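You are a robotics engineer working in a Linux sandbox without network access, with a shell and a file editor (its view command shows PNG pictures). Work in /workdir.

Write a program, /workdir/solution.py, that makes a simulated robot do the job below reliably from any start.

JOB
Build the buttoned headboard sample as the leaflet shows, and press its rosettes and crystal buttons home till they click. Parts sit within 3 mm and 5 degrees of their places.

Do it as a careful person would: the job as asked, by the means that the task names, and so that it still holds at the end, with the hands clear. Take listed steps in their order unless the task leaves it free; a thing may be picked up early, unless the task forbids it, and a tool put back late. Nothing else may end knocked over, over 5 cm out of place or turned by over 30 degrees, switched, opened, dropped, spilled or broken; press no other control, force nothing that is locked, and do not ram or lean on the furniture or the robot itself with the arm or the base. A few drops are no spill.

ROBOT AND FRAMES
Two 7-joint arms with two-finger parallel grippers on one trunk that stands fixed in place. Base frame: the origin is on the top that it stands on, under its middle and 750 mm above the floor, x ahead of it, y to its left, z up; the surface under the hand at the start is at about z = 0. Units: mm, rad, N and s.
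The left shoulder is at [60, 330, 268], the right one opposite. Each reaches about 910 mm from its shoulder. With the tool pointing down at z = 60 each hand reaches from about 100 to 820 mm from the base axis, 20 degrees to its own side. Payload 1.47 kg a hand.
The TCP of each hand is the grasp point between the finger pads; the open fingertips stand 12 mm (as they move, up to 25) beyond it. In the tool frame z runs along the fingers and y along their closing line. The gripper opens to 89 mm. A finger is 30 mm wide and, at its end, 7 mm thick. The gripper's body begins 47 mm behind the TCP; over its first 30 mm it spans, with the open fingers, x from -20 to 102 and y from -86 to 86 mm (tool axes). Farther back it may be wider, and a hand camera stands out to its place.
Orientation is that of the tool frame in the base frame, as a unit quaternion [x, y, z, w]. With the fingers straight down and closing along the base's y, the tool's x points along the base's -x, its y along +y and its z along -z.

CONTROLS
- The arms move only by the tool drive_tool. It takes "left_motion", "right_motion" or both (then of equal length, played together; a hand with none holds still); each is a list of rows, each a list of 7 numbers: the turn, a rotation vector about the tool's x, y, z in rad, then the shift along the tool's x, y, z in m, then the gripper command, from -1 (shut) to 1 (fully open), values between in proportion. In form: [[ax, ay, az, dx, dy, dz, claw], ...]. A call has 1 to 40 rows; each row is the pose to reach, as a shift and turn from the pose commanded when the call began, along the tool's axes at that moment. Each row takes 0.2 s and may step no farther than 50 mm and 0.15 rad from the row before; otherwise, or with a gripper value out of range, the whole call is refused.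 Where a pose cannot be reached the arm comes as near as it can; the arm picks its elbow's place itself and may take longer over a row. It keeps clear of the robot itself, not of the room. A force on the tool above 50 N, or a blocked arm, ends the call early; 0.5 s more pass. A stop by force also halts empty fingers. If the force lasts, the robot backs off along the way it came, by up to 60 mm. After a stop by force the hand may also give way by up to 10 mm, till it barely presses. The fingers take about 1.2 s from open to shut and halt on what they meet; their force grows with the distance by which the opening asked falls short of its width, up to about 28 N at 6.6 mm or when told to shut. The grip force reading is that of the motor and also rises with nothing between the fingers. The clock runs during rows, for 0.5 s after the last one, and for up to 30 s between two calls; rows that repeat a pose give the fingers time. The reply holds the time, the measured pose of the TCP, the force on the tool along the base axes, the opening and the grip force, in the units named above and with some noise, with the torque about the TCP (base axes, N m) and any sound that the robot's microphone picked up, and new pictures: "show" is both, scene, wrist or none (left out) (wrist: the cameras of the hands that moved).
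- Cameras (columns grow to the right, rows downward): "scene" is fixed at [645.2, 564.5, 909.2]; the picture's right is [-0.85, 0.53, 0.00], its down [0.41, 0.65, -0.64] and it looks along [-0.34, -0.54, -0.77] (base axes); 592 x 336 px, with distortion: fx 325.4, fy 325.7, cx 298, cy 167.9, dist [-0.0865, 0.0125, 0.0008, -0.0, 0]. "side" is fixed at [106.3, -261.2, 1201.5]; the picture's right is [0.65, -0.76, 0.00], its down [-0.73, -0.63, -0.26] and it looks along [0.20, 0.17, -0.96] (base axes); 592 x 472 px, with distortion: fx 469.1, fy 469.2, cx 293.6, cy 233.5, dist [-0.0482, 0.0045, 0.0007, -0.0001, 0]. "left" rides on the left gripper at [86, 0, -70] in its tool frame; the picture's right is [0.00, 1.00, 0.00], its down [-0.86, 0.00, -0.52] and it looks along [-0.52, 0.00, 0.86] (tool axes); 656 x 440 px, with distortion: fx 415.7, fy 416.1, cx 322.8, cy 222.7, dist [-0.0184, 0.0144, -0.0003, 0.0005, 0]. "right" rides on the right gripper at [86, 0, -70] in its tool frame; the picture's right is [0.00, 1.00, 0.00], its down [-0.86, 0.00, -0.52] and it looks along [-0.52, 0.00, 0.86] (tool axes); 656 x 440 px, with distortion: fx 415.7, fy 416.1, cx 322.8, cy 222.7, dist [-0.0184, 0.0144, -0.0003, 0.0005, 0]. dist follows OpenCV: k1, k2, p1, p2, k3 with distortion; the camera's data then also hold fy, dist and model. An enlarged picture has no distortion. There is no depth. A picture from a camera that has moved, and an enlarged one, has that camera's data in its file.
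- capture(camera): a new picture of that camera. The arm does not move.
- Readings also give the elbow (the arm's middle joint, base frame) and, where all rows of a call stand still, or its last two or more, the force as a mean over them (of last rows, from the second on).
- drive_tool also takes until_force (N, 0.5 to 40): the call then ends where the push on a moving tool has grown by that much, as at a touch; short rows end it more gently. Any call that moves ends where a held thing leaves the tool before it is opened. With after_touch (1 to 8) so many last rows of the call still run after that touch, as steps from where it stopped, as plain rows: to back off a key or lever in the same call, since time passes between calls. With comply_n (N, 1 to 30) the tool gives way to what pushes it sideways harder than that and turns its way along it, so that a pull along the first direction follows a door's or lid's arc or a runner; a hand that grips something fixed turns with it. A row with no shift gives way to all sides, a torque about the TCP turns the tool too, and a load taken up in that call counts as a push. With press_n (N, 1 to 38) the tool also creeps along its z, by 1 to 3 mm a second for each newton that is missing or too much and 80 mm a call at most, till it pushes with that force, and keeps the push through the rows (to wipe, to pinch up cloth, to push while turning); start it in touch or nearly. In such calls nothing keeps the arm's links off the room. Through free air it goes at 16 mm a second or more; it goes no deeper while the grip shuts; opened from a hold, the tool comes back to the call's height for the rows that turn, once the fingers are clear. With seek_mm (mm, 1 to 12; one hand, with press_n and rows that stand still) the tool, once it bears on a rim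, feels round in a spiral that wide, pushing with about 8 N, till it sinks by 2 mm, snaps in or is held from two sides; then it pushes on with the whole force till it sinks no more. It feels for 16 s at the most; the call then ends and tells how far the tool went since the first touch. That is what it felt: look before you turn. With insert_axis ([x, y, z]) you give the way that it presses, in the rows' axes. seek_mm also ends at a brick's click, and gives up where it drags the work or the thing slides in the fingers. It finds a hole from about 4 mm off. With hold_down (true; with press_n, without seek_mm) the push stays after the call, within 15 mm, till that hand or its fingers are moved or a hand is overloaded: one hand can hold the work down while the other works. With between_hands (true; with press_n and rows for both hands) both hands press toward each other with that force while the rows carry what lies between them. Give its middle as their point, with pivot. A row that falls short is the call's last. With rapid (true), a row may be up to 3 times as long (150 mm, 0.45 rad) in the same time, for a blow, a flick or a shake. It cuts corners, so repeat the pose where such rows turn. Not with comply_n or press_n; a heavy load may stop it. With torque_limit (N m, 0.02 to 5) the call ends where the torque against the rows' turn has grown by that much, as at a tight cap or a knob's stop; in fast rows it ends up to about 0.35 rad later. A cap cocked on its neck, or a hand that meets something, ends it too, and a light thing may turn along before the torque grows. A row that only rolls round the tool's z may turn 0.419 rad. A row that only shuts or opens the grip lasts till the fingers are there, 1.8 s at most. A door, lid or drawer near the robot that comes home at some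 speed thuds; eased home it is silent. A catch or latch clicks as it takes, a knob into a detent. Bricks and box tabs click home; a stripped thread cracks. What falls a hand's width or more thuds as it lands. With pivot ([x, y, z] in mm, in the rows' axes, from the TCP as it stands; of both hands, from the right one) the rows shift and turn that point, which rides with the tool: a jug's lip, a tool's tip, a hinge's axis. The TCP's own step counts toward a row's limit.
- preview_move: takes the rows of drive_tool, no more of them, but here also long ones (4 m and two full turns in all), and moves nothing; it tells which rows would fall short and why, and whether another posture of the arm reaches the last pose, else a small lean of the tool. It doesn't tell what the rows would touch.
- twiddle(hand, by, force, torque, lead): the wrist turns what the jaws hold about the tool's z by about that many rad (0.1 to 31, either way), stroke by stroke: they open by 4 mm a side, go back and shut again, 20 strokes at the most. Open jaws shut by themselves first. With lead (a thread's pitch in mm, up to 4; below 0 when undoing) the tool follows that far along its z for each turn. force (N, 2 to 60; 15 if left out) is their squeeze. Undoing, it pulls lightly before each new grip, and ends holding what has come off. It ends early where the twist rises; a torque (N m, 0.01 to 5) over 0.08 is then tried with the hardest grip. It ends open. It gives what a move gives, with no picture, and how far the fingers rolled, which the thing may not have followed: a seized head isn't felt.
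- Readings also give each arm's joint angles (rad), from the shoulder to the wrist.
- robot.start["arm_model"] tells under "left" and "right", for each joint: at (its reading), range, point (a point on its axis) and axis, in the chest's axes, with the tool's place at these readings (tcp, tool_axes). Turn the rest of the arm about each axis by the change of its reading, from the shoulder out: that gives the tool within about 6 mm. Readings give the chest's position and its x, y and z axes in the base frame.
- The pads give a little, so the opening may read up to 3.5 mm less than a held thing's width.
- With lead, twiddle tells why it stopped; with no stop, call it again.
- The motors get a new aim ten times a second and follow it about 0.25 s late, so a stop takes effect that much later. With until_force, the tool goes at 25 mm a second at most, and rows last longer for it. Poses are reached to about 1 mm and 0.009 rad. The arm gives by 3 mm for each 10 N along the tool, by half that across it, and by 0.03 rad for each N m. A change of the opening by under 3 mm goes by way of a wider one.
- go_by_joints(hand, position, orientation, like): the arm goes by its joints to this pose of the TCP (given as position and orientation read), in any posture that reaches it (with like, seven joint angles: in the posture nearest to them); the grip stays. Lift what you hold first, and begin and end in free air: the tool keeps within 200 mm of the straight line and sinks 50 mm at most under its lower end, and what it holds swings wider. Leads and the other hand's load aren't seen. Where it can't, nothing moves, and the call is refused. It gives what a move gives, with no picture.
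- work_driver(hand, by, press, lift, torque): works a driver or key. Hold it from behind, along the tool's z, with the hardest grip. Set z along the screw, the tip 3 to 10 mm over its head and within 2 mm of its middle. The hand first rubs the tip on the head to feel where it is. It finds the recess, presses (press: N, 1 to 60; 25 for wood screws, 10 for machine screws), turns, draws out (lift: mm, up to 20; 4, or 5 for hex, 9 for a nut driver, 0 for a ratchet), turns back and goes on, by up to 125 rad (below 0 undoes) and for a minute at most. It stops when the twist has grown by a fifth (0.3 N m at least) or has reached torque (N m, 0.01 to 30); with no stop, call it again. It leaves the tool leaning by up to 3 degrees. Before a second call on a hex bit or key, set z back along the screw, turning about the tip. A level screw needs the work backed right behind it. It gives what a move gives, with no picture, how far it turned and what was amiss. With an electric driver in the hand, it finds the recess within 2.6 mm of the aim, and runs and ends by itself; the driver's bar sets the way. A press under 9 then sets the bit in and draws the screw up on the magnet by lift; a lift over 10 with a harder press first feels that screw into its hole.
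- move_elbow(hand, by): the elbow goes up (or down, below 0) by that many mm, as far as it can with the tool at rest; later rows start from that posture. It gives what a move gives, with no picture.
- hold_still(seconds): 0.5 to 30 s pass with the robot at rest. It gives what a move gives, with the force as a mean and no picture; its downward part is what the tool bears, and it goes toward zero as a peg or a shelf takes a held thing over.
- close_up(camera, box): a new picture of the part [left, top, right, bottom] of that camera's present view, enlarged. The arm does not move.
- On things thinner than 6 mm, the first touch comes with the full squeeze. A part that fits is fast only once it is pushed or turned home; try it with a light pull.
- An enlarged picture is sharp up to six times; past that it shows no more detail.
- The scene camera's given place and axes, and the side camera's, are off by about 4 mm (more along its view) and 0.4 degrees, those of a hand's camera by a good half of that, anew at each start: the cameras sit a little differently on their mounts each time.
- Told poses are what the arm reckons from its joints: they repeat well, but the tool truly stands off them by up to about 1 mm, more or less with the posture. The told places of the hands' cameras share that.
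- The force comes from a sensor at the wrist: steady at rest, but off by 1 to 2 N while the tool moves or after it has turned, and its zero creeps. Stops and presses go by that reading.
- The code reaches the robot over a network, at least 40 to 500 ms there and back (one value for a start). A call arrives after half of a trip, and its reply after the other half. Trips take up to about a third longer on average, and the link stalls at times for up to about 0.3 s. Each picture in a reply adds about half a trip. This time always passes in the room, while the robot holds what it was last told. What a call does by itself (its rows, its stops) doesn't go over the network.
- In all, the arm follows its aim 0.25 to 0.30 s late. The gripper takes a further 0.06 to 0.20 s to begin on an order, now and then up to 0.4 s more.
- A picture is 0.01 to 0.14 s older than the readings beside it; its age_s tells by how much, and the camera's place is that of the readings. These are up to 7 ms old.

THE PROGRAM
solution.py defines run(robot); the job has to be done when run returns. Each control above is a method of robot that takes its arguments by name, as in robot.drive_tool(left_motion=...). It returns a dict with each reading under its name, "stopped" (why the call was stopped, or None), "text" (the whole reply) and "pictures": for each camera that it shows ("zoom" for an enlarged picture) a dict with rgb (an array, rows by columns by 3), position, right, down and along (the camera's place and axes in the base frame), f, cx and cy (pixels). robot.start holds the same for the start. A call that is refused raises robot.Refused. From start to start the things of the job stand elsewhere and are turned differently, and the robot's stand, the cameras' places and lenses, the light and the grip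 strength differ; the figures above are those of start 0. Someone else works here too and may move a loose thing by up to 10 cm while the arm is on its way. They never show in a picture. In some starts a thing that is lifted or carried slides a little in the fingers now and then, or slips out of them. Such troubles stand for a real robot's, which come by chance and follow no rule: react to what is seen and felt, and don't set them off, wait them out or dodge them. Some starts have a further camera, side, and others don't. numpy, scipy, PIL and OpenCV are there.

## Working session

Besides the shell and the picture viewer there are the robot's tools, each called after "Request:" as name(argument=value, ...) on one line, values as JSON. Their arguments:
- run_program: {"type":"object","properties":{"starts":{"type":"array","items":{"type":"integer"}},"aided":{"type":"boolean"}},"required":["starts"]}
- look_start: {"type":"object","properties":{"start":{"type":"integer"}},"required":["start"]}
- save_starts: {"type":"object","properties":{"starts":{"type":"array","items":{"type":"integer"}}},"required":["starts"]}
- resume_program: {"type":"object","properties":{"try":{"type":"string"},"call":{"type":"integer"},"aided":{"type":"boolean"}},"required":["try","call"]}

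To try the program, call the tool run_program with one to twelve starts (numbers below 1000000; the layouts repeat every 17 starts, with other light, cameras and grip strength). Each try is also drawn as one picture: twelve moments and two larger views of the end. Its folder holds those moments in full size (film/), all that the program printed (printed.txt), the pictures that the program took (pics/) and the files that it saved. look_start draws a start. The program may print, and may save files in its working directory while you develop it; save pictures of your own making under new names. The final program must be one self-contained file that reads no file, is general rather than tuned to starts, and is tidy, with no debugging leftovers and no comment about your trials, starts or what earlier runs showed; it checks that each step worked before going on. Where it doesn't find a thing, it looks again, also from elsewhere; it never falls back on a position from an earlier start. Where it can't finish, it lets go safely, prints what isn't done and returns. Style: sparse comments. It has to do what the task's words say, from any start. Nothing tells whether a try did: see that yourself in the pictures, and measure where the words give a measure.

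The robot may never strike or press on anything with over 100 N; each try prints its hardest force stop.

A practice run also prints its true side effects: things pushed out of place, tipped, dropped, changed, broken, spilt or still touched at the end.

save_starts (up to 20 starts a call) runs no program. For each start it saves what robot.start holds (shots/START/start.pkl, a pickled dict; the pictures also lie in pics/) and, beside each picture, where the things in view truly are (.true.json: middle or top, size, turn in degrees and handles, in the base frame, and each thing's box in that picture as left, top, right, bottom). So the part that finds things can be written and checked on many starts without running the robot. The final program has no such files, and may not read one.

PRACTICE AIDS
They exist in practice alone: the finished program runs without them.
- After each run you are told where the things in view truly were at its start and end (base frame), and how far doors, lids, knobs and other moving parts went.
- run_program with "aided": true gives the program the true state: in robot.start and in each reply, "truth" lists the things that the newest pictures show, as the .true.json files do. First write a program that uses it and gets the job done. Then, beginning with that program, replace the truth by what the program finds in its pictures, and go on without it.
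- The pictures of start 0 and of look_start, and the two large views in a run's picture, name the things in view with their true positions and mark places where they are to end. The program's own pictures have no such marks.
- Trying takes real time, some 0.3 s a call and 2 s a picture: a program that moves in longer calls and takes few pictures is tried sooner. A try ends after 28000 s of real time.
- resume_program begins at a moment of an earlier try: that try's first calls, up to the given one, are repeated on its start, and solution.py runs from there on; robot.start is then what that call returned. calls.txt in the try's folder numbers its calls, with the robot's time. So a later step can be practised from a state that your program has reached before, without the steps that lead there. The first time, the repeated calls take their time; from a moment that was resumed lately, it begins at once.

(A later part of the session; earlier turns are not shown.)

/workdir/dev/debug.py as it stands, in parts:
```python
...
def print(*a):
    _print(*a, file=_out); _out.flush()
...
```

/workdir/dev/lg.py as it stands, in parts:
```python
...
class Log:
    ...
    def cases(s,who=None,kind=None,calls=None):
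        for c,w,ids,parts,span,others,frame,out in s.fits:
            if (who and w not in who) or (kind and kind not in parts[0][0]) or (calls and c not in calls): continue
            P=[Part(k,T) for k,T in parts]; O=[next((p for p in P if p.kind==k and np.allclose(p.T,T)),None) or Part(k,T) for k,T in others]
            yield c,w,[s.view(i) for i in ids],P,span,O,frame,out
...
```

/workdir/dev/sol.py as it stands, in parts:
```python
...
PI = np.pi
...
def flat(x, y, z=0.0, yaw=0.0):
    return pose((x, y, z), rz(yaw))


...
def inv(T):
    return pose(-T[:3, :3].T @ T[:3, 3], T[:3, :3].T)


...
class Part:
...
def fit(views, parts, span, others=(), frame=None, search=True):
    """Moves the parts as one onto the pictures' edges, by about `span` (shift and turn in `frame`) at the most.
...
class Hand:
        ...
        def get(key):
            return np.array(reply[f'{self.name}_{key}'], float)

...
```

```bash
cd /workdir/dev; cat src/e_fit.py src/f_find.py
```

```text
# ---------------------------------------------------------------- fitting outlines to pictures

def within(hull, uv, margin):
    side = np.roll(hull, -1, 0) - hull
    outward = unit(side[:, ::-1] * (1, -1))
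    return (uv @ outward.T - (hull * outward).sum(1)).max(1) < margin


def hidden(view, P, other):
    """Which of the points lie behind the other thing."""
    behind = np.zeros(len(P), bool)
    eye, local = apply(inv(other.T), view.T[:3, 3]), apply(inv(other.T), P)
    for solid, (middle, half, _) in zip(other.shape.solids, other.shape.bounds):
        cuts = (np.array([middle - half - 1, middle + half + 1])[:, None] - eye) / (local - eye + 1e-9)
        enter, leave = cuts.min(0).max(1), cuts.max(0).min(1)
        crossed = (enter < np.minimum(leave, 1)) & (leave > 0)
        if crossed.any():
            solid = apply(other.T, solid)
            behind |= crossed & (P[:, 2] < solid[:, 2].max() - 1) & within(view.hull(solid), view.pix(P), 2)
    return behind


def outline(view, part, others=()):
    """Points on the part's visible silhouette and rims, and the picture's normals there."""
    solids = [apply(part.T, solid) for solid in part.shape.solids]
    points, tangents, eye = [], [], apply(inv(part.T), view.T[:3, 3])
    for solid in solids:
        uv = view.pix(solid).astype(np.float32)
        a = cv2.convexHull(uv, returnPoints=False)[:, 0]
        b = np.roll(a, -1)
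        way = np.r_[0, np.cumsum(np.linalg.norm(uv[b] - uv[a], axis=1).clip(1e-3, 900))]
        at = np.interp(np.arange(1, way[-1], np.clip(way[-1] / 160, 2, 7)), way, np.arange(len(way)))
        i = at.astype(int)
        along = solid[b[i]] - solid[a[i]]
        P = solid[a[i]] + (at - i)[:, None] * along
        shown = np.ones(len(P), bool)
        for other, own in zip(solids, part.shape.solids):
            if other is not solid:
                in_front = np.maximum((P - part.T[:3, 3]) @ part.T[:3, 2], eye[2]) < own[:, 2].min() - 9.5
                shown &= in_front | ~within(view.hull(other), view.pix(P), -0.3)
        points.append(P[shown])
        tangents.append(along[shown])
    if part.T[:3, 2] @ (view.T[:3, 3] - part.middle) > 0:
        for x, y, z, r in part.shape.rims:
            spokes = ring(1, 0, n=24 if r < 8 else 48)
            for solid, own in zip(solids, part.shape.solids):
                if own[:, 2].min() >= z:
                    spokes = spokes[~within(view.hull(solid), view.pix(apply(part.T, (x, y, z) + r * spokes)), 2)]
            points.append(apply(part.T, (x, y, z) + r * spokes))
            tangents.append(spokes @ (part.T[:3, :3] @ rz(PI / 2)).T)
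    for P, along, facing in part.shape.creases:
        shown = (unit(eye - P) * facing).sum(1) > 0.15
        points.append(apply(part.T, P[shown]))
        tangents.append(along[shown] @ part.T[:3, :3].T)
    P, along = np.vstack(points + [np.zeros((0, 3))]), np.vstack(tangents + [np.zeros((0, 3))])
    uv = view.pix(P)
    shown = sample(view.clear, uv)[:, 0] > 0.99
    for other in others:
        if other is not part and apart(other.T, part.T) < 60 + (other.shape.size.max() + part.shape.size.max()) / 2:
            shown &= ~hidden(view, P, other)
    along = view.pix(P + 0.1 * unit(along)) - uv
    return P[shown], unit(along[shown, ::-1] * (1, -1))


def edge_strength(view, at, normals):
    """How strongly the picture changes along the normals, at a table of pixels."""
    gx, gy = (sample(slope, at) for slope in slopes(view))
    across = ((gx * normals[..., :1] + gy * normals[..., 1:]) ** 2).sum(2)
    return across ** 1.5 / ((gx * gx + gy * gy).sum(2) + 1e-9)


def read_edges(views, parts, others, frame, span, reach):
    """For outline points: pixels moved by each freedom of `frame`, and the edge profile across the outline."""
    rates, profiles = [np.zeros((0, len(np.flatnonzero(span))))], [np.zeros((0, len(reach)))]
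    for view, part in product(views, parts):
        P, normals = outline(view, part, others)
        if len(P):
            uv = view.pix(P)
            nudges = [frame @ twist(0.01 * step) @ inv(frame) for step in np.diag(span) if step.any()]
            rates.append(np.stack([((view.pix(apply(D, P)) - uv) * normals).sum(1) * 100 for D in nudges], 1))
            profiles.append(edge_strength(view, uv[:, None] + reach[:, None] * normals[:, None], normals[:, None]))
    return np.vstack(rates), np.vstack(profiles)


def search_edges(rates, profiles):
    """The move, in units of the span, that lays most of the outline on edges."""
    rng, middle = np.random.default_rng(0), profiles.shape[1] // 2
    votes = profiles / (profiles + 0.03)
    best = np.zeros(rates.shape[1])
    spread = np.sqrt((rates ** 2).sum(1).mean())
    for scale in (1.0, 0.4, 0.15):
        field = gaussian_filter1d(votes, max(0.6, 0.09 * scale * spread), axis=1, mode='constant')
        moves = best + scale * rng.uniform(-1, 1, (1200, len(best))) * np.linspace(0, 1, 1200)[:, None] ** 0.15
        at = np.clip(np.rint(rates @ moves.T).astype(int) + middle, 0, 2 * middle)
        best = moves[(np.take_along_axis(field, at, 1).mean(0) - 0.01 * (moves ** 2).mean(1)).argmax()]
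    return best


def fit(views, parts, span, others=(), frame=None, search=True):
    """Moves the parts as one onto the pictures' edges, by about `span` (shift and turn in `frame`) at the most.

    Returns the move, the share of the outline that then lies on edges, and the number of outline points in view.
    """
    frame = pose(parts[0].middle) if frame is None else frame
    span, moved, share, count = np.array(span, float), np.zeros(6), 0.0, 0
    near = np.arange(-2.5, 2.6, 0.5)
    for stage in range(0 if search else 1, 4):
        D = frame @ twist(moved) @ inv(frame)
        shifted = {part: Part(part.kind, D @ part.T) for part in parts}
        rates, profiles = read_edges(views, shifted.values(), [shifted.get(p, p) for p in others], D @ frame, span,
                                     near if stage else np.arange(-48.0, 49))
        count = len(rates)
        if count < 20:
            return np.eye(4), 0.0, count
        if stage == 0:
            step = search_edges(rates[::1 + count // 700], profiles[::1 + count // 700])
        else:
            peak = (profiles * np.exp(-near ** 2 / 18))[:, 1:-1].argmax(1) + 1
            a, b, c = (profiles[np.arange(count), peak + k] for k in (-1, 0, 1))
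            gap = near[peak] + 0.25 * np.clip((c - a) / np.maximum(2 * b - a - c, 1e-6), -1, 1)
            trust = b ** 2 / (b ** 2 + 0.02 ** 2) * ((b >= a) & (b >= c))
            step = np.zeros(rates.shape[1])
            for _ in range(6):
                weight = trust / (1 + ((gap - rates @ step) / 0.7) ** 2)
                step = np.linalg.solve(rates.T @ (rates * weight[:, None]) + 4 * np.eye(len(step)),
                                       rates.T @ (weight * gap) - 4 * moved[span > 0] / span[span > 0])
            share = np.mean(trust / (1 + ((gap - rates @ step) / 1.5) ** 4))
        moved[span > 0] += step * span[span > 0]
    return frame @ twist(moved) @ inv(frame), share, count


def standing(kind, middle, axis, spin=0.0):
    """A round part with its middle here and this axis."""
    lean, toward = np.arccos(np.clip(axis[2], -1, 1)), np.arctan2(axis[1], axis[0])
    return Part(kind, pose(middle, rz(toward) @ ry(lean) @ rz(spin - toward)) @ pose(-Part(kind, np.eye(4)).middle))


def edge_matcher(view, middle, shifts, pitch=0.5):
    """Gives a function that sums the edges along a small part's outline, for each shift of the part from `middle`."""
    centre = view.pix(middle)
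    pixels = np.linalg.norm(view.pix(middle + pitch * view.T[:3, 0]) - centre)
    cells = np.rint((view.pix(middle + shifts) - centre) / pixels).astype(int)
    slide, room = np.abs(cells).max(), int(50 / pitch)
    at = centre + np.mgrid[-slide - room:slide + room + 1, -slide - room:slide + room + 1].T * pixels
    field = np.array([edge_strength(view, at, normal[:2]) for normal in ring(1, 0, n=16)[:8]], np.float32)
    field = np.array([cv2.GaussianBlur(layer / (layer + 0.03), (0, 0), 1.1) for layer in field]) * sample(view.clear, at)
    windows = sliding_window_view(field - field.mean(0), (2 * slide + 1,) * 2, (1, 2))

    def match(part):
        P, normals = outline(view, part)
        turn = np.rint(np.arctan2(*normals.T[::-1]) * 8 / PI).astype(int) % 8
        u, v = np.clip(np.rint((view.pix(P) - centre) / pixels).astype(int) + room, 0, 2 * room).T
        return windows[turn, v, u].sum(0)[tuple((cells + slide).T[::-1])], len(P)
    return match


def seek(views, kind, middle, axes, shifts):
    """Matches a round part to the pictures with each of the axes; gives the scored poses, the best first."""
    matchers, matches = [edge_matcher(view, middle, shifts) for view in views], []
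    for axis in axes:
        for spin in np.arange(4 if kind == 'crystal' and axis[2] > -0.2 else 1) * PI / 24:
            sums, counts = zip(*(match(standing(kind, middle, axis, spin)) for match in matchers))
            scores = sum(sums) / np.sqrt(len(views) * 200 * max(sum(counts), 1))
            matches.append(standing(kind, middle + shifts[scores.argmax()], axis, spin))
            matches[-1].score = scores.max()
    return sorted(matches, key=lambda match: -match.score)


def axes_near(axis, angle, step):
    axes = directions(int(4 * PI / step ** 2))
    return axes[axes @ axis > np.cos(angle)]


def any_round_pose(views, guess, others):
    """How a round part near the guess lies, whichever way that is."""
    kind, shifts = 'crystal' if guess.kind == 'button' else guess.kind, lattice([(-22, 22)] * 3, 1.3)
    for twin in (other for other in others if other.kind == guess.kind):
        shifts = shifts[np.linalg.norm(guess.middle + shifts - twin.middle, axis=1) > 18]
    matches, fits = seek(views, kind, guess.middle, directions(300), shifts), []
    for _ in range(3):
        axis = matches[0].T[:3, 2]
        part = seek(views, kind, matches[0].middle, axes_near(axis, 0.25, 0.08), lattice([(-7, 7)] * 3, 0.6))[0]
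        D, share, _ = fit(views, [part], (1.5, 1.5, 1.5, 0.08, 0.08, 0.05), others, pose(part.middle, part.T[:3, :3]), False)
        fits.append(Part(guess.kind, D @ part.T, share * np.sqrt(part.score / (0.16 if kind == 'crystal' else 0.3))))
        matches = [match for match in matches if match.T[:3, 2] @ axis < 0.9]
        trace('   round', fits[-1].middle, 'lean %.0f match %.3f share %.2f' % (np.degrees(part.lean), part.score, share))  #dbg
    return max(fits, key=lambda part: part.score)


def follow_button(view, button, axes, shifts, others=()):
    """The button as one picture shows it, with one of the axes and shifts; scored by its facets' match."""
    seen = seek([view], 'crystal', button.middle, axes, shifts)[0]
    rays = pose(seen.middle, least_turn((0, 0, 1), unit(view.T[:3, 3] - seen.middle)))
    D, share, count = fit([view], [seen], (0.5, 0.5, 0, 0.05, 0.05, 0.05), others, rays, False)
    seen = Part('button', D @ seen.T, seen.score)
    trace('   follow', seen.middle - button.middle, 'turn %.3f match %.3f share %.2f n %d' % (np.arccos(min(1, seen.T[:3, 2] @ button.T[:3, 2])), seen.score, share, count))  #dbg
    turn = least_turn(button.T[:3, 2], seen.T[:3, 2]) if button.T[:3, 2] @ seen.T[:3, 2] < np.cos(0.05) else np.eye(3)
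    return Part('button', button.moved(seen.middle, turn).T, seen.score)


# ---------------------------------------------------------------- finding things

CELL = 3.0
WALNUT, BEECH = ((0.075, -0.005), (0.36, 0.26)), ((0.14, 0.17), (0.36, 0.45))
TINTS = {'teal pad': ((-0.3, -0.05), (-0.75, -0.1)), 'pink pad': ((0.17, -0.08), (0.5, -0.12)), 'stile': WALNUT, 'rail': WALNUT,
         'rosette': BEECH, 'holder': BEECH, 'board': ((0.08, 0.2), (0.24, 0.42))}


def ramp(x, low, high):
    return np.clip((x - low) / (high - low), 0, 1)


def likeness(view, kind):
    """Per pixel, how much it looks like that kind: by its tint (from glared to deep), or for a crystal by its facets."""
    if kind not in view.layers:
        light, tint = map(np.float32, view.tones)
        colour = np.linalg.norm(tint, axis=2)
        if kind == 'button':
            facets = np.sqrt(np.abs(cv2.cornerMinEigenVal(light, 9)))
            layer = ramp(facets, 0.012, 0.045) * ramp(cv2.blur(colour, (5, 5)), 0.3, 0.15)
        else:
            pale, deep = np.float32(TINTS[kind])
            depth = np.clip((tint - pale) @ (deep - pale) / ((deep - pale) ** 2).sum(), 0, 1)
            off = np.linalg.norm(tint - pale - depth[..., None] * (deep - pale), axis=2)
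            layer = ramp(off / (0.03 + 0.25 * colour), 1.3, 0.8)
        if kind == 'rosette':
            hue = cv2.blur(np.arctan2(tint[..., 0], tint[..., 1]), (3, 3))
            layer *= ramp(hue, 0.51, 0.6) * ramp(hue, 0.94, 0.8)
        view.layers[kind] = np.uint8(255 * layer)
    return view.layers[kind]


def unexplained(view, known):
    """Where the picture shows neither the fingers nor a thing already found."""
    mask = view.clear.copy()
    for part in known:
        for solid in part.shape.solids:
            solid = apply(part.T, solid)
            if apply(inv(view.T), solid)[:, 2].max() > 50:
                cv2.fillConvexPoly(mask, np.round(view.hull(solid)).astype(np.int32), 0)
    return mask


def plan_view(views, masks, kind, grid, heights):
    """How well the pictures agree that something of this kind fills the column between the heights, cell by cell."""
    total, weight = np.zeros(grid.shape[:2]), np.full(grid.shape[:2], 0.02)
    for view, mask in zip(views, masks):
        away = np.linalg.norm(grid - view.T[:3, 3], axis=2)
        at = [view.pix(grid + (0, 0, z)) for z in heights]
        w = np.min([sample(mask, uv) for uv in at], 0) * (away < 700) * (300 / np.maximum(away, 200)) ** 2
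        total += w * np.min([sample(likeness(view, kind), uv) for uv in at], 0)
        weight += w
    return np.float32(total / weight)


def template(kind, yaw):
    """Weights that favour the part's footprint and penalise the band around it."""
    length, width = SHAPES[kind].size[:2]
    n = int(np.hypot(length, width) / 2 / CELL) + 6
    x, y = np.mgrid[-n:n + 1, -n:n + 1] * CELL
    if kind in ROUND:
        r = np.hypot(x, y) - length / 2
        zones = (r < -4, (r > 5) & (r < 13))
    else:
        u, v = np.abs(x * np.cos(yaw) + y * np.sin(yaw)) - length / 2, np.abs(y * np.cos(yaw) - x * np.sin(yaw)) - width / 2
        zones = ((u < -2) & (v < -2), (u < 0) * v * (v > 0) * (v < 13), (v < 0) * u * (u > 0) * (u < 17))
    return np.float32(zones[0] / zones[0].sum() - sum(zone / zone.sum() for zone in zones[1:]) * 0.7 / (len(zones) - 1))


def peaks(score, least, most):
    tops = np.argwhere((score >= cv2.dilate(score, np.ones((9, 9)))) & (score > least))
    return sorted(map(tuple, tops), key=lambda at: -score[at])[:most]


def best_views(views, masks, part, most=3):
    """The pictures that show most of the part, from near and from above, each with its mask."""
    points = apply(part.T, face(part.kind))
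    rays = [view.T[:3, 3] - part.middle for view in views]
    worth = [max(0, sample(mask, view.pix(points)).mean() - 0.4) ** 2 * ray[2] / (ray @ ray)
             for view, mask, ray in zip(views, masks, rays)]
    return [(views[i], masks[i]) for i in np.argsort(worth)[::-1][:most] if worth[i] > max(worth) / 5 > 0]


@lru_cache(None)
def face(kind):
    length, width, height = SHAPES[kind].size
    if kind in ROUND:
        return turned((3, height - 3), (8, height - 4))
    return box(np.linspace(-0.48, 0.48, 25) * length, np.linspace(-0.3, 0.3, 4) * width, (0.6 * height,))


def resemblance(view, mask, part, least=0.6):
    """How far the part's face looks as it should, and stops where it should."""
    def alike(points, least):
        uv = view.pix(apply(part.T, points))
        shown = sample(mask, uv)
        return (shown * sample(likeness(view, part.kind), uv)).sum() / max(shown.sum(), least * len(uv))

    length, _, height = part.shape.size
    ends = [box(end * (length / 2 + np.arange(22, 41, 6)), (-8, 0, 8), (height / 2,)) for end in (-1, 1)]
    return alike(face(part.kind), least) ** 2 * (1 - 0.5 * max(alike(end, 1) for end in ends) * (part.kind not in ROUND))


def confirm(views, masks, guess, known):
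    """Fits a guess to each good picture in turn; gives the best fit, scored by the best two."""
    span = (7, 7, 0, 0, 0, 0 if guess.kind in ROUND else 0.05)
    fits = []
    for view, mask in best_views(views, masks, guess):
        D, share, _ = fit([view], [guess], span, known)
        part = Part(guess.kind, D @ guess.T)
        part.score = share * resemblance(view, mask, part)
        fits.append(part)
    if not fits:
        return Part(guess.kind, guess.T)
    best = max(fits, key=lambda part: part.score - 0.08 * fits.index(part))
    scores = sorted(part.score for part in fits)[-2:]
    return Part(guess.kind, best.T, guess.score * (np.mean(scores) + scores[-1]) / 2 * (0.85 if len(fits) == 1 else 1))


def guesses(views, masks, kind, low, high, floors, most):
    """Places between the corners where the pictures' colours suggest this kind, standing at one of the heights."""
    x, y = np.mgrid[low[0]:high[0]:CELL, low[1]:high[1]:CELL]
    grid, top = np.dstack([x, y, 0 * x]), SHAPES[kind].size[2]
    score, best = np.zeros(x.shape, np.float32), np.zeros(x.shape + (2,))
    for z in floors:
        seen = plan_view(views, masks, kind, grid, (z + 45,) if kind == 'button' else (z + 0.2 * top, z + 0.9 * top))
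        for yaw in np.radians(np.arange(-90, 90, 180 if kind in ROUND else 3)):
            match = cv2.filter2D(seen, -1, template(kind, yaw), borderType=cv2.BORDER_CONSTANT) * (0.95 if z else 1)
            best[match > score], score = (z, yaw), np.maximum(match, score)
    return [Part(kind, flat(x[at], y[at], *best[at]), score[at]) for at in peaks(score, 0.15, most)]


def find(views, wanted, known, low, high):
    """The wanted things (kinds, with repeats) that stand on the table between the corners, apart from those known."""
    hiding = [part for part in known if 'button' not in wanted or part.kind == 'button' or part.shape.size[2] > 50]
    masks = [unexplained(view, hiding) for view in views]
    rough = [guess for kind in set(wanted) for guess in guesses(views, masks, kind, low, high, (0,), 2 * len(wanted) + 6)]
    found, wanted = [], list(wanted)
    rated = [(confirm(views, masks, guess, known), guess, 0) for guess in rough if guess.score > 0.3]
    while rated:
        rated.sort(key=lambda entry: entry[0].score)
        part, guess, rated_at = rated.pop()
        if part.score < 0.1 or part.kind not in wanted:
            continue
        if rated_at < len(found):
            rated.append((confirm(views, masks, guess, known + found), guess, len(found)))
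        else:
            found.append(part)
            masks = [mask & unexplained(view, [part]) for view, mask in zip(views, masks)]
    return found


def lookalikes(kind, things):
    """The things that could be taken for this kind, or that are tall enough to hide it."""
    return [thing for thing in things if thing.shape.size[2] > 50 or TINTS.get(thing.kind, thing.kind) == TINTS.get(kind, kind)]


def suspects(views, kind, known, low, high):
    """Where a part that has fallen may lie, on the table or on other things."""
    masks = [unexplained(view, lookalikes(kind, known)) for view in views]
    return guesses(views, masks, kind, low, high, (-30, -15, 0, 12) if kind == 'button' else (0, 18, 36), 12)


def match_colour(views, part, others, span, frame):
    """Moves a bar or pad, by up to `span` in `frame`, till it covers most of its own colour."""
    fields = [np.float32((likeness(view, part.kind) / 255 - 0.45) * (unexplained(view, lookalikes(part.kind, others)) > 0))[::2, ::2]
              for view in views]

    def moved(x):
        return frame @ twist(x * span) @ inv(frame) @ part.T

    def loss(x):
        points, total = apply(moved(x), part.shape.points), 0.0
        for view, field in zip(views, fields):
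            mask = cv2.fillConvexPoly(np.zeros(field.shape, np.uint8), np.int32(view.hull(points) * 8), 1, shift=4)
            total -= field[mask > 0].sum()
        return total

    best = differential_evolution(loss, [(-1, 1)] * 6, popsize=7, maxiter=60, tol=0.002, x0=np.zeros(6), seed=0, polish=False)
    return Part(part.kind, moved(best.x))


def any_long_pose(views, guess, others):
    """How a bar or pad near the guess lies, flat or aslant."""
    part = match_colour(views, guess, others, (50, 25, 30, 0.9, 0.4, 0.25), pose(guess.middle, guess.T[:3, :3]))
    fits, frame = [], pose(part.middle, part.T[:3, :3])
    for roll in (0, -0.25, 0.25):
        start = Part(part.kind, frame @ twist([0, 0, 0, roll, 0, 0]) @ inv(frame) @ part.T)
        D, share, _ = fit(views, [start], (5, 3, 4, 0.15, 0.03, 0.02), others, frame)
        fits.append(Part(part.kind, D @ start.T, share))
    part = max(fits, key=lambda part: part.score)
    trace('   long', [round(float(p.score), 2) for p in fits], [round(float(resemblance(view, view.clear, part, 0.3)), 2) for view in views])  #dbg
    part.score *= np.median([resemblance(view, view.clear, part, 0.3) for view in views]) ** 0.5
    return part


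def in_fingers(view, load):
    """How the load lies between the fingers, after it may have slid down or swung; None if it can't be made out."""
    held, across = Part(load.kind, view.tool @ load.T), view.tool[:3, 1]
    frame = pose(held.middle, square_up([np.cross(across, (0, 0, 1)), across, (0, 0, 1)]))
    if held.kind == 'button':
        axes = Rotation.from_rotvec(np.outer(np.arange(-0.8, 0.81, 0.04), across)).apply(held.T[:3, 2])
        seen = follow_button(view, held, axes, lattice(((0, 0), (-1, 1), (-9, 2)), 0.5) @ frame[:3, :3].T)
        return inv(view.tool) @ seen.T if seen.score > 0.1 else None

    def fitted(part):
        span = (0, 1, 5, 0, 0.1, 0) if part.kind in ROUND else (5 * (part.kind not in BARS), 1.5, 5, 0.02, 0.1, 0.015)
        D, share, _ = fit([view], [part], span, frame=frame)
        return Part(part.kind, D @ part.T, share)

    seen = fitted(held)
    trace('   fingers %.2f' % seen.score)  #dbg
    if seen.score < (0.55 if held.kind in ROUND else 0.75):
        pivot = pose(apply(view.tool, (0, 0, fingertip(view.opening) - 7)), frame[:3, :3])
        swings = product(np.arange(-0.6, 0.61, 0.15), (0, -6))
        others = [fitted(Part(held.kind, pivot @ twist([0, 0, slide, 0, swing, 0]) @ inv(pivot) @ held.T)) for swing, slide in swings]
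        trace('   swung', [round(float(part.score), 2) for part in others])  #dbg
        seen = max([seen] + others, key=lambda part: part.score + 0.1 * (part is seen))
    return inv(view.tool) @ seen.T if seen.score > 0.4 else None


def find_leaflet(views, board):
    """The leaflet leans on its stand behind the board."""
    fits = []
    for x, y in product((145, 170), (-45, 0, 45)):
        leaflet = Part('leaflet', pose(board.T[:3, 3] + (x, y, 0), ry(PI / 6)))
        facing = [view for view in views if apply(inv(view.T), leaflet.T[:3, 3])[2] > 100]
        D, share, _ = fit(facing, [leaflet], (14, 25, 0, 0, 0, 0.09), frame=pose(leaflet.T[:3, 3]))
        fits.append(Part('leaflet', D @ leaflet.T, share))
    best = max(fits, key=lambda leaflet: leaflet.score)
    return best if best.score > 0.4 else Part('leaflet', pose(board.T[:3, 3] + (145, 0, 0), ry(PI / 6)))


def unblocked(camera, spots):
    """Which spots none of the robot's columns hides from the camera."""
    rays, shown = spots[:, :2] - camera[:2, 3], np.ones(len(spots), bool)
    for column in ROBOT[:3]:
        to = column.T[:2, 3] - camera[:2, 3]
        nearest = np.clip(rays @ to / (rays ** 2).sum(1), 0, 1)[:, None] * rays
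        shown &= np.linalg.norm(nearest - to, axis=1) > np.minimum(68, np.linalg.norm(rays - to, axis=1) - 1)
    return shown


def in_sight(camera, spots):
    """Which spots a hand's camera would see well from this pose, past its shut fingers."""
    d = apply(inv(camera), spots)
    u, v = np.abs(d[:, 0]) / np.maximum(d[:, 2], 1), d[:, 1] / np.maximum(d[:, 2], 1)
    return (u < 0.7) & (np.abs(v) < 0.46) & ((u > 0.2) | (v < 0.06)) & (np.linalg.norm(d, axis=1) < 580) & unblocked(camera, spots)
```

View /workdir/dev/m.png

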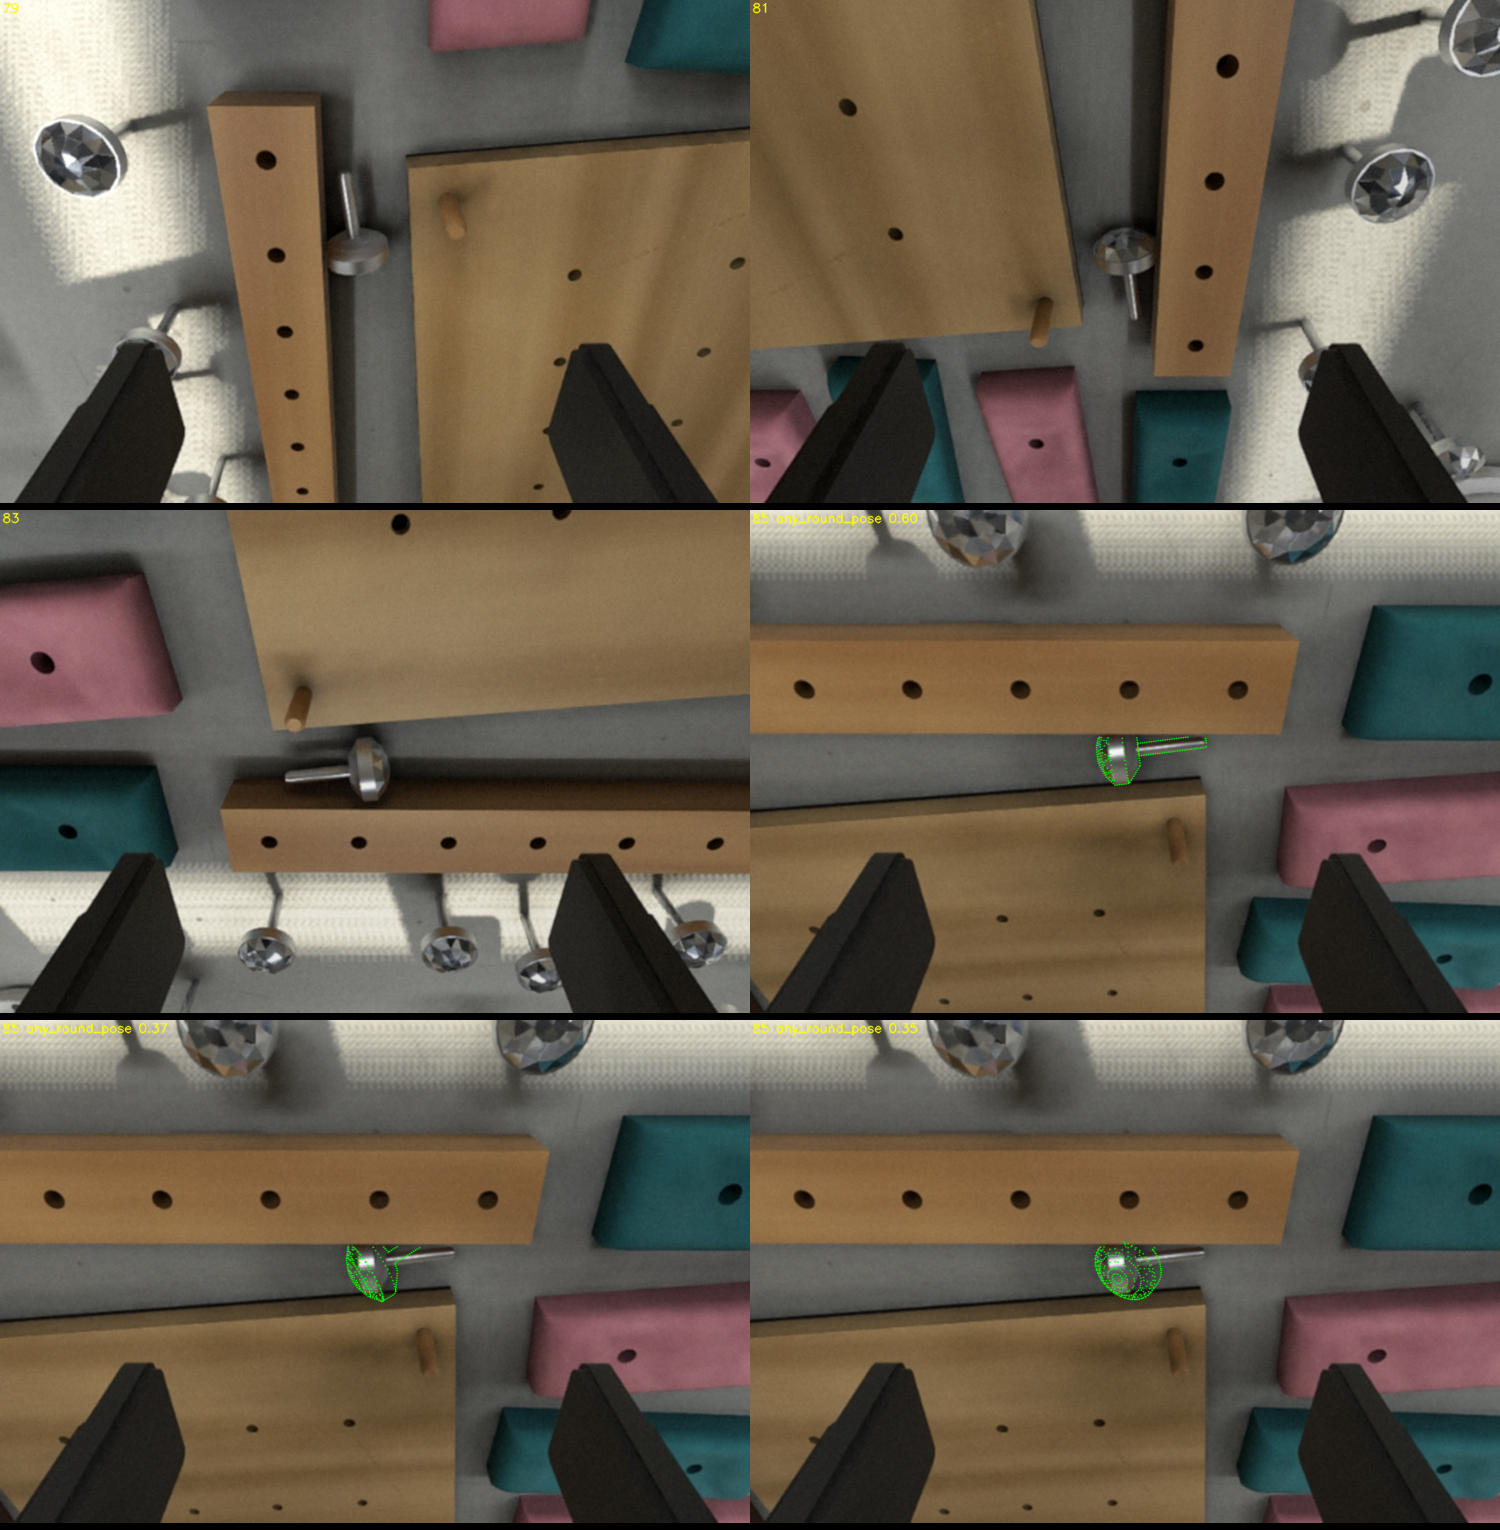

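```bash
cd /workdir/dev; cat > t32.py <<'EOF'
from lg import *
np.set_printoptions(precision=2,suppress=True,linewidth=200)
rng=np.random.default_rng(0)
for run in sys.argv[1:]:
    L=Log(run); rows=[]
    for c,w,V,P,span,O,frame,(D,q,n) in L.cases(who=['track']):
        wrong=[]
        for k in range(6):
            r=rng.uniform(8,70); a=rng.uniform(0,2*PI) if k>3 else k*PI/2
            B=P[0].T; M=B@flat(r*np.cos(a),r*np.sin(a),0,0 if k<4 else rng.uniform(-.1,.1))@inv(B)
            Q={p:Part(p.kind,M@p.T) for p in P}
            wrong.append(fit(V,list(Q.values()),span,[Q.get(o,o) for o in O],frame)[1])
        print(run,c,len(P),'%.2f n %d'%(q,n),np.array(wrong))
EOF
(timeout 500 python t32.py 020_start10 > a.txt &  timeout 500 python t32.py 020_start2 > b.txt; wait); cat a.txt b.txt
```

```text
020_start10 92 5 0.87 n 137 [0.32 0.24 0.32 0.41 0.2  0.22]
020_start10 102 5 0.89 n 181 [0.21 0.51 0.29 0.4  0.27 0.22]
020_start10 119 6 0.95 n 130 [0.6  0.32 0.19 0.32 0.2  0.19]
020_start10 131 6 0.93 n 181 [0.17 0.26 0.22 0.68 0.2  0.17]
020_start10 148 7 0.92 n 180 [0.53 0.41 0.36 0.3  0.34 0.32]
020_start10 168 7 0.90 n 233 [0.46 0.38 0.37 0.29 0.37 0.26]
020_start10 185 8 0.92 n 132 [0.32 0.29 0.37 0.18 0.2  0.29]
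020_start10 198 8 0.88 n 222 [0.4  0.3  0.42 0.23 0.25 0.21]
020_start10 213 9 0.77 n 394 [0.39 0.3  0.46 0.41 0.21 0.21]
020_start10 238 10 0.78 n 384 [0.38 0.19 0.49 0.38 0.25 0.17]
020_start10 265 11 0.75 n 309 [0.38 0.28 0.41 0.25 0.22 0.24]
020_start10 295 12 0.75 n 309 [0.39 0.35 0.32 0.36 0.21 0.25]
020_start10 324 13 0.76 n 174 [0.24 0.35 0.43 0.39 0.18 0.2 ]
020_start10 335 13 0.76 n 481 [0.22 0.34 0.3  0.2  0.22 0.19]
020_start10 350 14 0.78 n 185 [0.48 0.37 0.27 0.28 0.2  0.25]
020_start10 361 14 0.75 n 467 [0.67 0.33 0.35 0.22 0.19 0.39]
020_start10 375 15 0.60 n 591 [0.24 0.25 0.27 0.27 0.14 0.18]
020_start10 386 15 0.66 n 665 [0.24 0.22 0.26 0.24 0.16 0.16]
020_start10 401 16 0.60 n 485 [0.26 0.23 0.37 0.19 0.13 0.16]
020_start10 415 16 0.62 n 619 [0.26 0.21 0.29 0.25 0.14 0.16]
020_start10 452 17 0.69 n 854 [0.45 0.31 0.42 0.38 0.31 0.38]
020_start10 486 18 0.65 n 1177 [0.23 0.28 0.29 0.3  0.2  0.17]
020_start10 519 19 0.68 n 1020 [0.22 0.29 0.35 0.3  0.2  0.21]
020_start10 563 20 0.64 n 975 [0.23 0.36 0.24 0.38 0.25 0.19]
020_start10 593 21 0.58 n 1119 [0.24 0.23 0.22 0.29 0.16 0.14]
020_start10 627 22 0.56 n 1125 [0.25 0.22 0.21 0.23 0.19 0.23]
020_start10 667 23 0.64 n 1670 [0.28 0.3  0.34 0.3  0.3  0.34]
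020_start10 767 24 0.53 n 1573 [0.23 0.32 0.26 0.31 0.18 0.2 ]
020_start10 771 24 0.54 n 1556 [0.24 0.32 0.25 0.26 0.2  0.2 ]
020_start2 84 5 0.77 n 133 [0.11 0.23 0.23 0.33 0.1  0.13]
020_start2 97 5 0.79 n 184 [0.08 0.33 0.23 0.29 0.11 0.19]
020_start2 115 6 0.85 n 136 [0.3  0.37 0.18 0.46 0.21 0.24]
020_start2 127 6 0.86 n 187 [0.16 0.23 0.23 0.73 0.14 0.15]
020_start2 145 7 0.75 n 170 [0.51 0.24 0.33 0.3  0.31 0.26]
020_start2 157 7 0.84 n 235 [0.42 0.25 0.36 0.57 0.25 0.19]
020_start2 175 8 0.78 n 179 [0.28 0.23 0.3  0.22 0.14 0.18]
020_start2 184 8 0.77 n 215 [0.29 0.2  0.23 0.23 0.21 0.22]
020_start2 202 9 0.85 n 372 [0.41 0.33 0.47 0.4  0.23 0.18]
020_start2 231 10 0.85 n 388 [0.46 0.28 0.58 0.5  0.26 0.23]
020_start2 265 11 0.87 n 377 [0.4  0.22 0.41 0.22 0.28 0.19]
020_start2 294 12 0.85 n 379 [0.54 0.35 0.46 0.36 0.27 0.3 ]
020_start2 324 13 0.82 n 173 [0.44 0.34 0.21 0.48 0.22 0.19]
020_start2 335 13 0.82 n 486 [0.37 0.3  0.26 0.31 0.24 0.28]
020_start2 349 14 0.88 n 176 [0.5  0.43 0.29 0.29 0.23 0.27]
020_start2 360 14 0.81 n 447 [0.78 0.37 0.41 0.27 0.23 0.45]
020_start2 374 15 0.75 n 460 [0.28 0.24 0.25 0.34 0.14 0.41]
020_start2 384 15 0.74 n 620 [0.25 0.22 0.29 0.24 0.16 0.23]
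020_start2 402 16 0.65 n 746 [0.26 0.29 0.37 0.33 0.23 0.36]
020_start2 413 16 0.70 n 747 [0.29 0.33 0.29 0.33 0.23 0.25]
020_start2 427 17 0.68 n 737 [0.22 0.27 0.35 0.29 0.23 0.33]
020_start2 456 18 0.76 n 967 [0.28 0.37 0.37 0.33 0.29 0.2 ]
020_start2 492 19 0.66 n 870 [0.24 0.26 0.37 0.33 0.18 0.28]
020_start2 521 20 0.57 n 853 [0.24 0.28 0.31 0.33 0.29 0.23]
020_start2 556 21 0.66 n 1257 [0.31 0.24 0.24 0.19 0.19 0.21]
020_start2 585 22 0.60 n 1408 [0.31 0.25 0.25 0.28 0.26 0.28]
020_start2 645 23 0.62 n 1424 [0.26 0.24 0.24 0.29 0.26 0.27]
020_start2 707 24 0.69 n 1538 [0.26 0.49 0.28 0.32 0.25 0.24]
```

```bash
cd /workdir; for d in runs/0{17,20}*; do echo $(basename $d) $(grep ' track ' $d/trace.txt | sed 's/.*share 0\.\([0-9]*\) n.*/\1/' | tr '\n' ' '); done; cat dev/src/a_geometry.py dev/src/d_view.py; cat dev/x_drop.py
```

```text
017_start1 83 76 81 79 89 82 82 82 91 91 86 87 85 87 81 82 92 78 84 82 74 80 70 69 78 76 67 70 75 75 67 67 67 65 68 69 61 58 61 60
017_start10
017_start11
017_start12 85 77 87 85 85 82 80 76 83 82 83 78 71 76 71 73 81 79 84 76 73 72 66 69 75 77 64 63 66 65 67 65 67 66 74 72 61 60
017_start2 78 77 90 89 78 77 78 77 82 88 87 88 86 85 88 87 85 80 93 81 78 82 65 72 72 69 74 74 67 68 66 65 70 67 67 67 67
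017_start3 92 89 92 93 91 88 94 89 85 88 80 86 90 91 83 92 88 81 90 85 72 79 59
017_start4
017_start5 87 84 82 86 87 80 86 82 87 86 78 75 79 86 74 81 84 81 87 80 72 74 73 74 70 69 64 69 63 63 66 68 68 69 63 62 71 69 61 63
017_start6
017_start7
017_start8
017_start9
020_start1 88 76 83 80 88 83 79 79 83 89 84 78 88 81 91 82 76 78 68 68 67 57 68 58 58 68 57 61
020_start10 87 89 95 93 92 90 92 88 77 78 75 75 76 76 78 75 60 66 60 62 69 65 68 64 58 56 64 53 54
020_start12 79 77 83 85 83 87 85 81 81 72 78 79 81 77 81 79 74 72 62 69 62 58 64 64 68 61 66
020_start2 77 79 85 86 75 84 78 77 85 85 87 85 82 82 88 81 75 74 65 70 68 76 66 57 66 60 62 69
020_start3 94 91 88 94 91 89 90 87 82 83 85 89 88 82 89 83 70 76 58 66 75 73 69 64 71 71 65 65
020_start6 91 91 92 92 88 83 91 86 71 78 74 75 77 73 76 72 69 73 59 63 59 60 60 62 66 61 63 64 55 59
"""Builds the buttoned headboard sample: stiles, rails, rosettes, pads and crystal buttons, in the leaflet's order."""
from collections import Counter
from contextlib import suppress
from dataclasses import dataclass
from functools import cached_property, lru_cache
from itertools import islice, product

import cv2
import numpy as np
from numpy.lib.stride_tricks import sliding_window_view
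from scipy.ndimage import gaussian_filter1d, maximum_filter1d
from scipy.optimize import differential_evolution, least_squares, linear_sum_assignment
from scipy.spatial.transform import Rotation

PI = np.pi


# ---------------------------------------------------------------- poses

def rz(a):
    c, s, o = np.cos(a), np.sin(a), np.zeros(np.shape(a))
    return np.stack([c, -s, o, s, c, o, o, o, o + 1], -1).reshape(np.shape(a) + (3, 3))


def ry(a):
    c, s, o = np.cos(a), np.sin(a), np.zeros(np.shape(a))
    return np.stack([c, o, s, o, o + 1, o, -s, o, c], -1).reshape(np.shape(a) + (3, 3))


def wrap(a):
    return (a + PI) % (2 * PI) - PI


def pose(p=(0, 0, 0), R=np.eye(3)):
    T = np.eye(4)
    T[:3, :3], T[:3, 3] = R, p
    return T


def flat(x, y, z=0.0, yaw=0.0):
    return pose((x, y, z), rz(yaw))


def twist(d):
    return pose(d[:3], Rotation.from_rotvec(d[3:]).as_matrix())


def least_turn(a, b):
    """The turn that takes the direction a to b."""
    axis = np.cross(a, b)
    return Rotation.from_rotvec(unit(axis) * np.arctan2(np.linalg.norm(axis), np.dot(a, b))).as_matrix()


def square_up(axes):
    u, _, vt = np.linalg.svd(np.array(axes, float).T)
    return u @ vt


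def inv(T):
    return pose(-T[:3, :3].T @ T[:3, 3], T[:3, :3].T)


def apply(T, P):
    return np.asarray(P, float) @ T[:3, :3].T + T[:3, 3]


def raised(T, by):
    return pose((0, 0, by)) @ T


def yaw_of(T):
    return np.arctan2(T[1, 0], T[0, 0])


def turn_between(A, B):
    return Rotation.from_matrix(A[:3, :3].T @ B[:3, :3]).as_rotvec()


def apart(A, B):
    return np.linalg.norm(A[:2, 3] - B[:2, 3])


def downward(yaw, tilt=0.0):
    """Tool axes with the fingers down; a positive tilt lowers the camera."""
    return rz(yaw) @ ry(-tilt) @ np.diag([-1.0, 1.0, -1.0])


def box(xs, ys, zs):
    return np.array(list(product(xs, ys, zs)), float)


def lattice(spans, step):
    return box(*[np.linspace(a, b, int(np.ceil(abs(b - a) / step)) + 1) for a, b in spans])


def slab(length, width, *zs):
    return box((-length / 2, length / 2), (-width / 2, width / 2), zs)


def ring(r, z, x=0.0, y=0.0, n=24):
    a = np.arange(n) * 2 * PI / n
    return np.stack([x + r * np.cos(a), y + r * np.sin(a), np.full(n, float(z))], 1)


def unit(v):
    return v / (np.linalg.norm(v, axis=-1, keepdims=True) + 1e-9)


def directions(count):
    """Evenly spread over a ball, from straight up to straight down."""
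    k = np.arange(count)
    z = 1 - 2 * k / (count - 1)
    return np.stack([np.sqrt(1 - z * z) * np.cos(2.4 * k), np.sqrt(1 - z * z) * np.sin(2.4 * k), z], 1)


def turned(*profile, x=0.0, y=0.0):
    return np.vstack([ring(r, z, x, y) for r, z in profile])


# ---------------------------------------------------------------- pictures

class View:
    """A hand camera's picture. `offset` (how the camera truly sits on its mount) is shared with the hand."""

    def __init__(self, picture, offset, opening):
        self.rgb, self.offset, self.opening = picture['rgb'], offset, opening
        self.told = pose(picture['position'], square_up([picture[k] for k in ('right', 'down', 'along')]))
        self.tool = self.told @ inv(MOUNT)
        self.f = np.array([picture['f'], picture.get('fy', picture['f'])])
        self.centre = np.array([picture['cx'], picture['cy']])
        self.lens = picture.get('dist', np.zeros(5))
        self.layers = {}

    @property
    def T(self):
        return self.told @ self.offset

    def pix(self, X):
        d = apply(inv(self.T), X)
        depth = np.maximum(d[..., 2], 5.0)
        x, y = d[..., 0] / depth, d[..., 1] / depth
        k1, k2, p1, p2, k3 = self.lens
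        r = np.minimum(x * x + y * y, 1.5)
        gain = 1 + r * (k1 + r * (k2 + r * k3))
        x1, y1 = np.clip(x, -1.2, 1.2), np.clip(y, -1.2, 1.2)
        bent = np.stack([x * gain + 2 * p1 * x1 * y1 + p2 * (r + 2 * x1 * x1),
                         y * gain + p1 * (r + 2 * y1 * y1) + 2 * p2 * x1 * y1], -1)
        return bent * self.f + self.centre

    def hull(self, X):
        return cv2.convexHull(np.clip(self.pix(X), -20000, 20000).astype(np.float32))[:, 0]

    @cached_property
    def clear(self):
        """Where the picture shows the room and not the fingers."""
        mask = np.full(self.rgb.shape[:2], 255, np.uint8)
        for block in finger_blocks(self.opening):
            cv2.fillConvexPoly(mask, np.round(self.hull(apply(self.tool, box(*block)))).astype(np.int32), 0)
        return cv2.erode(mask, np.ones((7, 7)), borderValue=0)

    @cached_property
    def tones(self):
        """Per pixel: log brightness, and how much redder and yellower it is than the grey table."""
        r, g, b = np.log(cv2.GaussianBlur(self.rgb.astype(np.float32), (0, 0), 0.7) + 8).transpose(2, 0, 1)
        tint = cv2.GaussianBlur(np.dstack([r - g, g - b]), (0, 0), 1) - np.float32([0.035, 0.08])
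        grey = (np.abs(tint) < (0.06, 0.09)).all(2) & (g > 4.2) & (r < 5.5)
        if grey.mean() > 0.05:
            tint -= np.median(tint[grey], axis=0)
        return np.float16((r + g + b) / 3), np.float16(tint)


@lru_cache(10)
def slopes(view):
    """The picture's gradients along its columns and rows, in brightness and two colour differences."""
    fine, level = (cv2.GaussianBlur(view.rgb.astype(np.float32), (0, 0), blur) + 8 for blur in (0.6, 5))
    mix = np.float32([[1 / 3, 1 / 3, 1 / 3], [2, -2, 0], [0, 2, -2]])
    return [cv2.transform(cv2.Sobel(fine, cv2.CV_32F, dx, 1 - dx) / (8 * level), mix) for dx in (1, 0)]


def sample(image, uv):
    """The image's values at the pixels uv; bytes come as shares of one."""
    uv = np.asarray(uv, np.float32)
    if not len(uv):
        return np.zeros((0, 1) + image.shape[2:])
    values = cv2.remap(image, uv if uv.ndim == 3 else uv[:, None], None, cv2.INTER_LINEAR)
    return values / np.float32(255) if image.dtype == np.uint8 else values




import os
KINDS = {'plywood backboard':'board','short stile':'stile','long rail':'rail','pink velvet pad':'pink pad','teal velvet pad':'teal pad','corner rosette':'rosette','crystal stud button':'button'}
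def _run(robot):
    start = int(os.getcwd().split('start')[-1]); rng = np.random.default_rng(start)
    mode = {0: 'A', 7: 'A', 9: 'B', 11: 'B', 4: 'C', 6: 'C'}[start]
    job = Job(robot); job.first_look(); drops = []
    def drop(kind, over_board):
        parts = [p for p in job.loose if p.kind == kind and not getattr(p, 'dropped', 0)]
        plans = [pl for pl in (job.plan(p, next(s for s in SEATS if s.kind == kind)) for p in parts) if pl]
        if not plans: return
        plan = min(plans, key=lambda pl: pl.cost); hand = plan.hand
        try:
            job.pick(plan)
            for _ in range(300):
                p = apply(job.board.T, rng.uniform(-1, 1, 3) * ((100, 130, 0) if over_board else (230, 480, 0)))
                if not over_board and (job.obstacles().gap(np.array([[*p[:2], 10]])) < 39 or p[0] > job.leaflet.T[0, 3] - 70): continue
                T = pose((*p[:2], 160), downward(rng.uniform(-PI, PI))); q, s = hand.arm.best_posture(T, like=hand.joints)
                if s < 1 and job.obstacles().gap(apply(T, hand.points)) > 39: break
            job.travel(hand, T, q)
            a = rng.uniform(-PI, PI); d = np.array([np.cos(a), np.sin(a), 0]) * 30
            hand.move(pose(-2 * d) @ T); hand.load = None
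            rows = hand.rows([pose(d) @ T], 30.1); hand.claw = 1.0
            for r in rows: r[6] = 1.0
            hand.read(robot.drive_tool(**{hand.name + '_motion': rows}))
        except Setback as e:
            trace('setback', e); hand.load = None; hand.open_to(89); job.rise(hand); p = hand.T[:3, 3]
        c0 = _state['calls']; low, high = np.maximum(p[:2] - 230, job.table()[0]), np.minimum(p[:2] + 230, job.table()[1])
        views = job.survey(low, high); known = [(k.kind, k.T.copy()) for k in job.things()]
        truth = [t for v in views for t in (_views[v.id][3] or []) if KINDS.get(t['name']) == kind]
        cen = lambda t: np.array(t.get('centre', t.get('middle')), float)
        truth = [t for t in truth if all(np.linalg.norm(cen(t)[:2] - k.middle[:2]) > 6 for k in job.things() if k.kind == kind)]
        found = find(views, [kind], job.things(), low, high)
        at = cen(truth[0]) if truth else found[0].middle if found else p * (1, 1, 0)
        trace('DROP', kind, p[:2], 'truth', truth[:1], 'found', [(f.middle, round(f.score, 2)) for f in found[:3]])
        near = list(islice(job.looks_round(job.hands, at, at[2] + (130 if kind in ROUND else 190)), 4))
        drops.append((kind, p, truth[:1], at, [v.id for v in views], [v.id for v in near], known, (low, high)))
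        pickle.dump(drops, open('drops.pkl', 'wb'))
        part = Part(kind, flat(*at[:2], max(0, at[2] - 25), np.radians(truth[0].get('yaw', 0)) + PI / 2 * ('pad' in kind) if truth else 0)); part.dropped = 1; job.loose.append(part)
    if mode == 'A':
        for kind, over in [('stile', 1), ('rail', 0)] + [('rosette', 0)] * 4 + [('pink pad', 0)] + [('button', 0)] * 6 + [('rail', 1), ('teal pad', 1)]: drop(kind, over)
    else:
        for seat in SEATS[:4 if mode == 'B' else 12]: job.fill(seat.kind)
        for kind in ['rosette'] * 4 + ['pink pad', 'teal pad'] if mode == 'B' else ['button'] * 6: drop(kind, 1)
```

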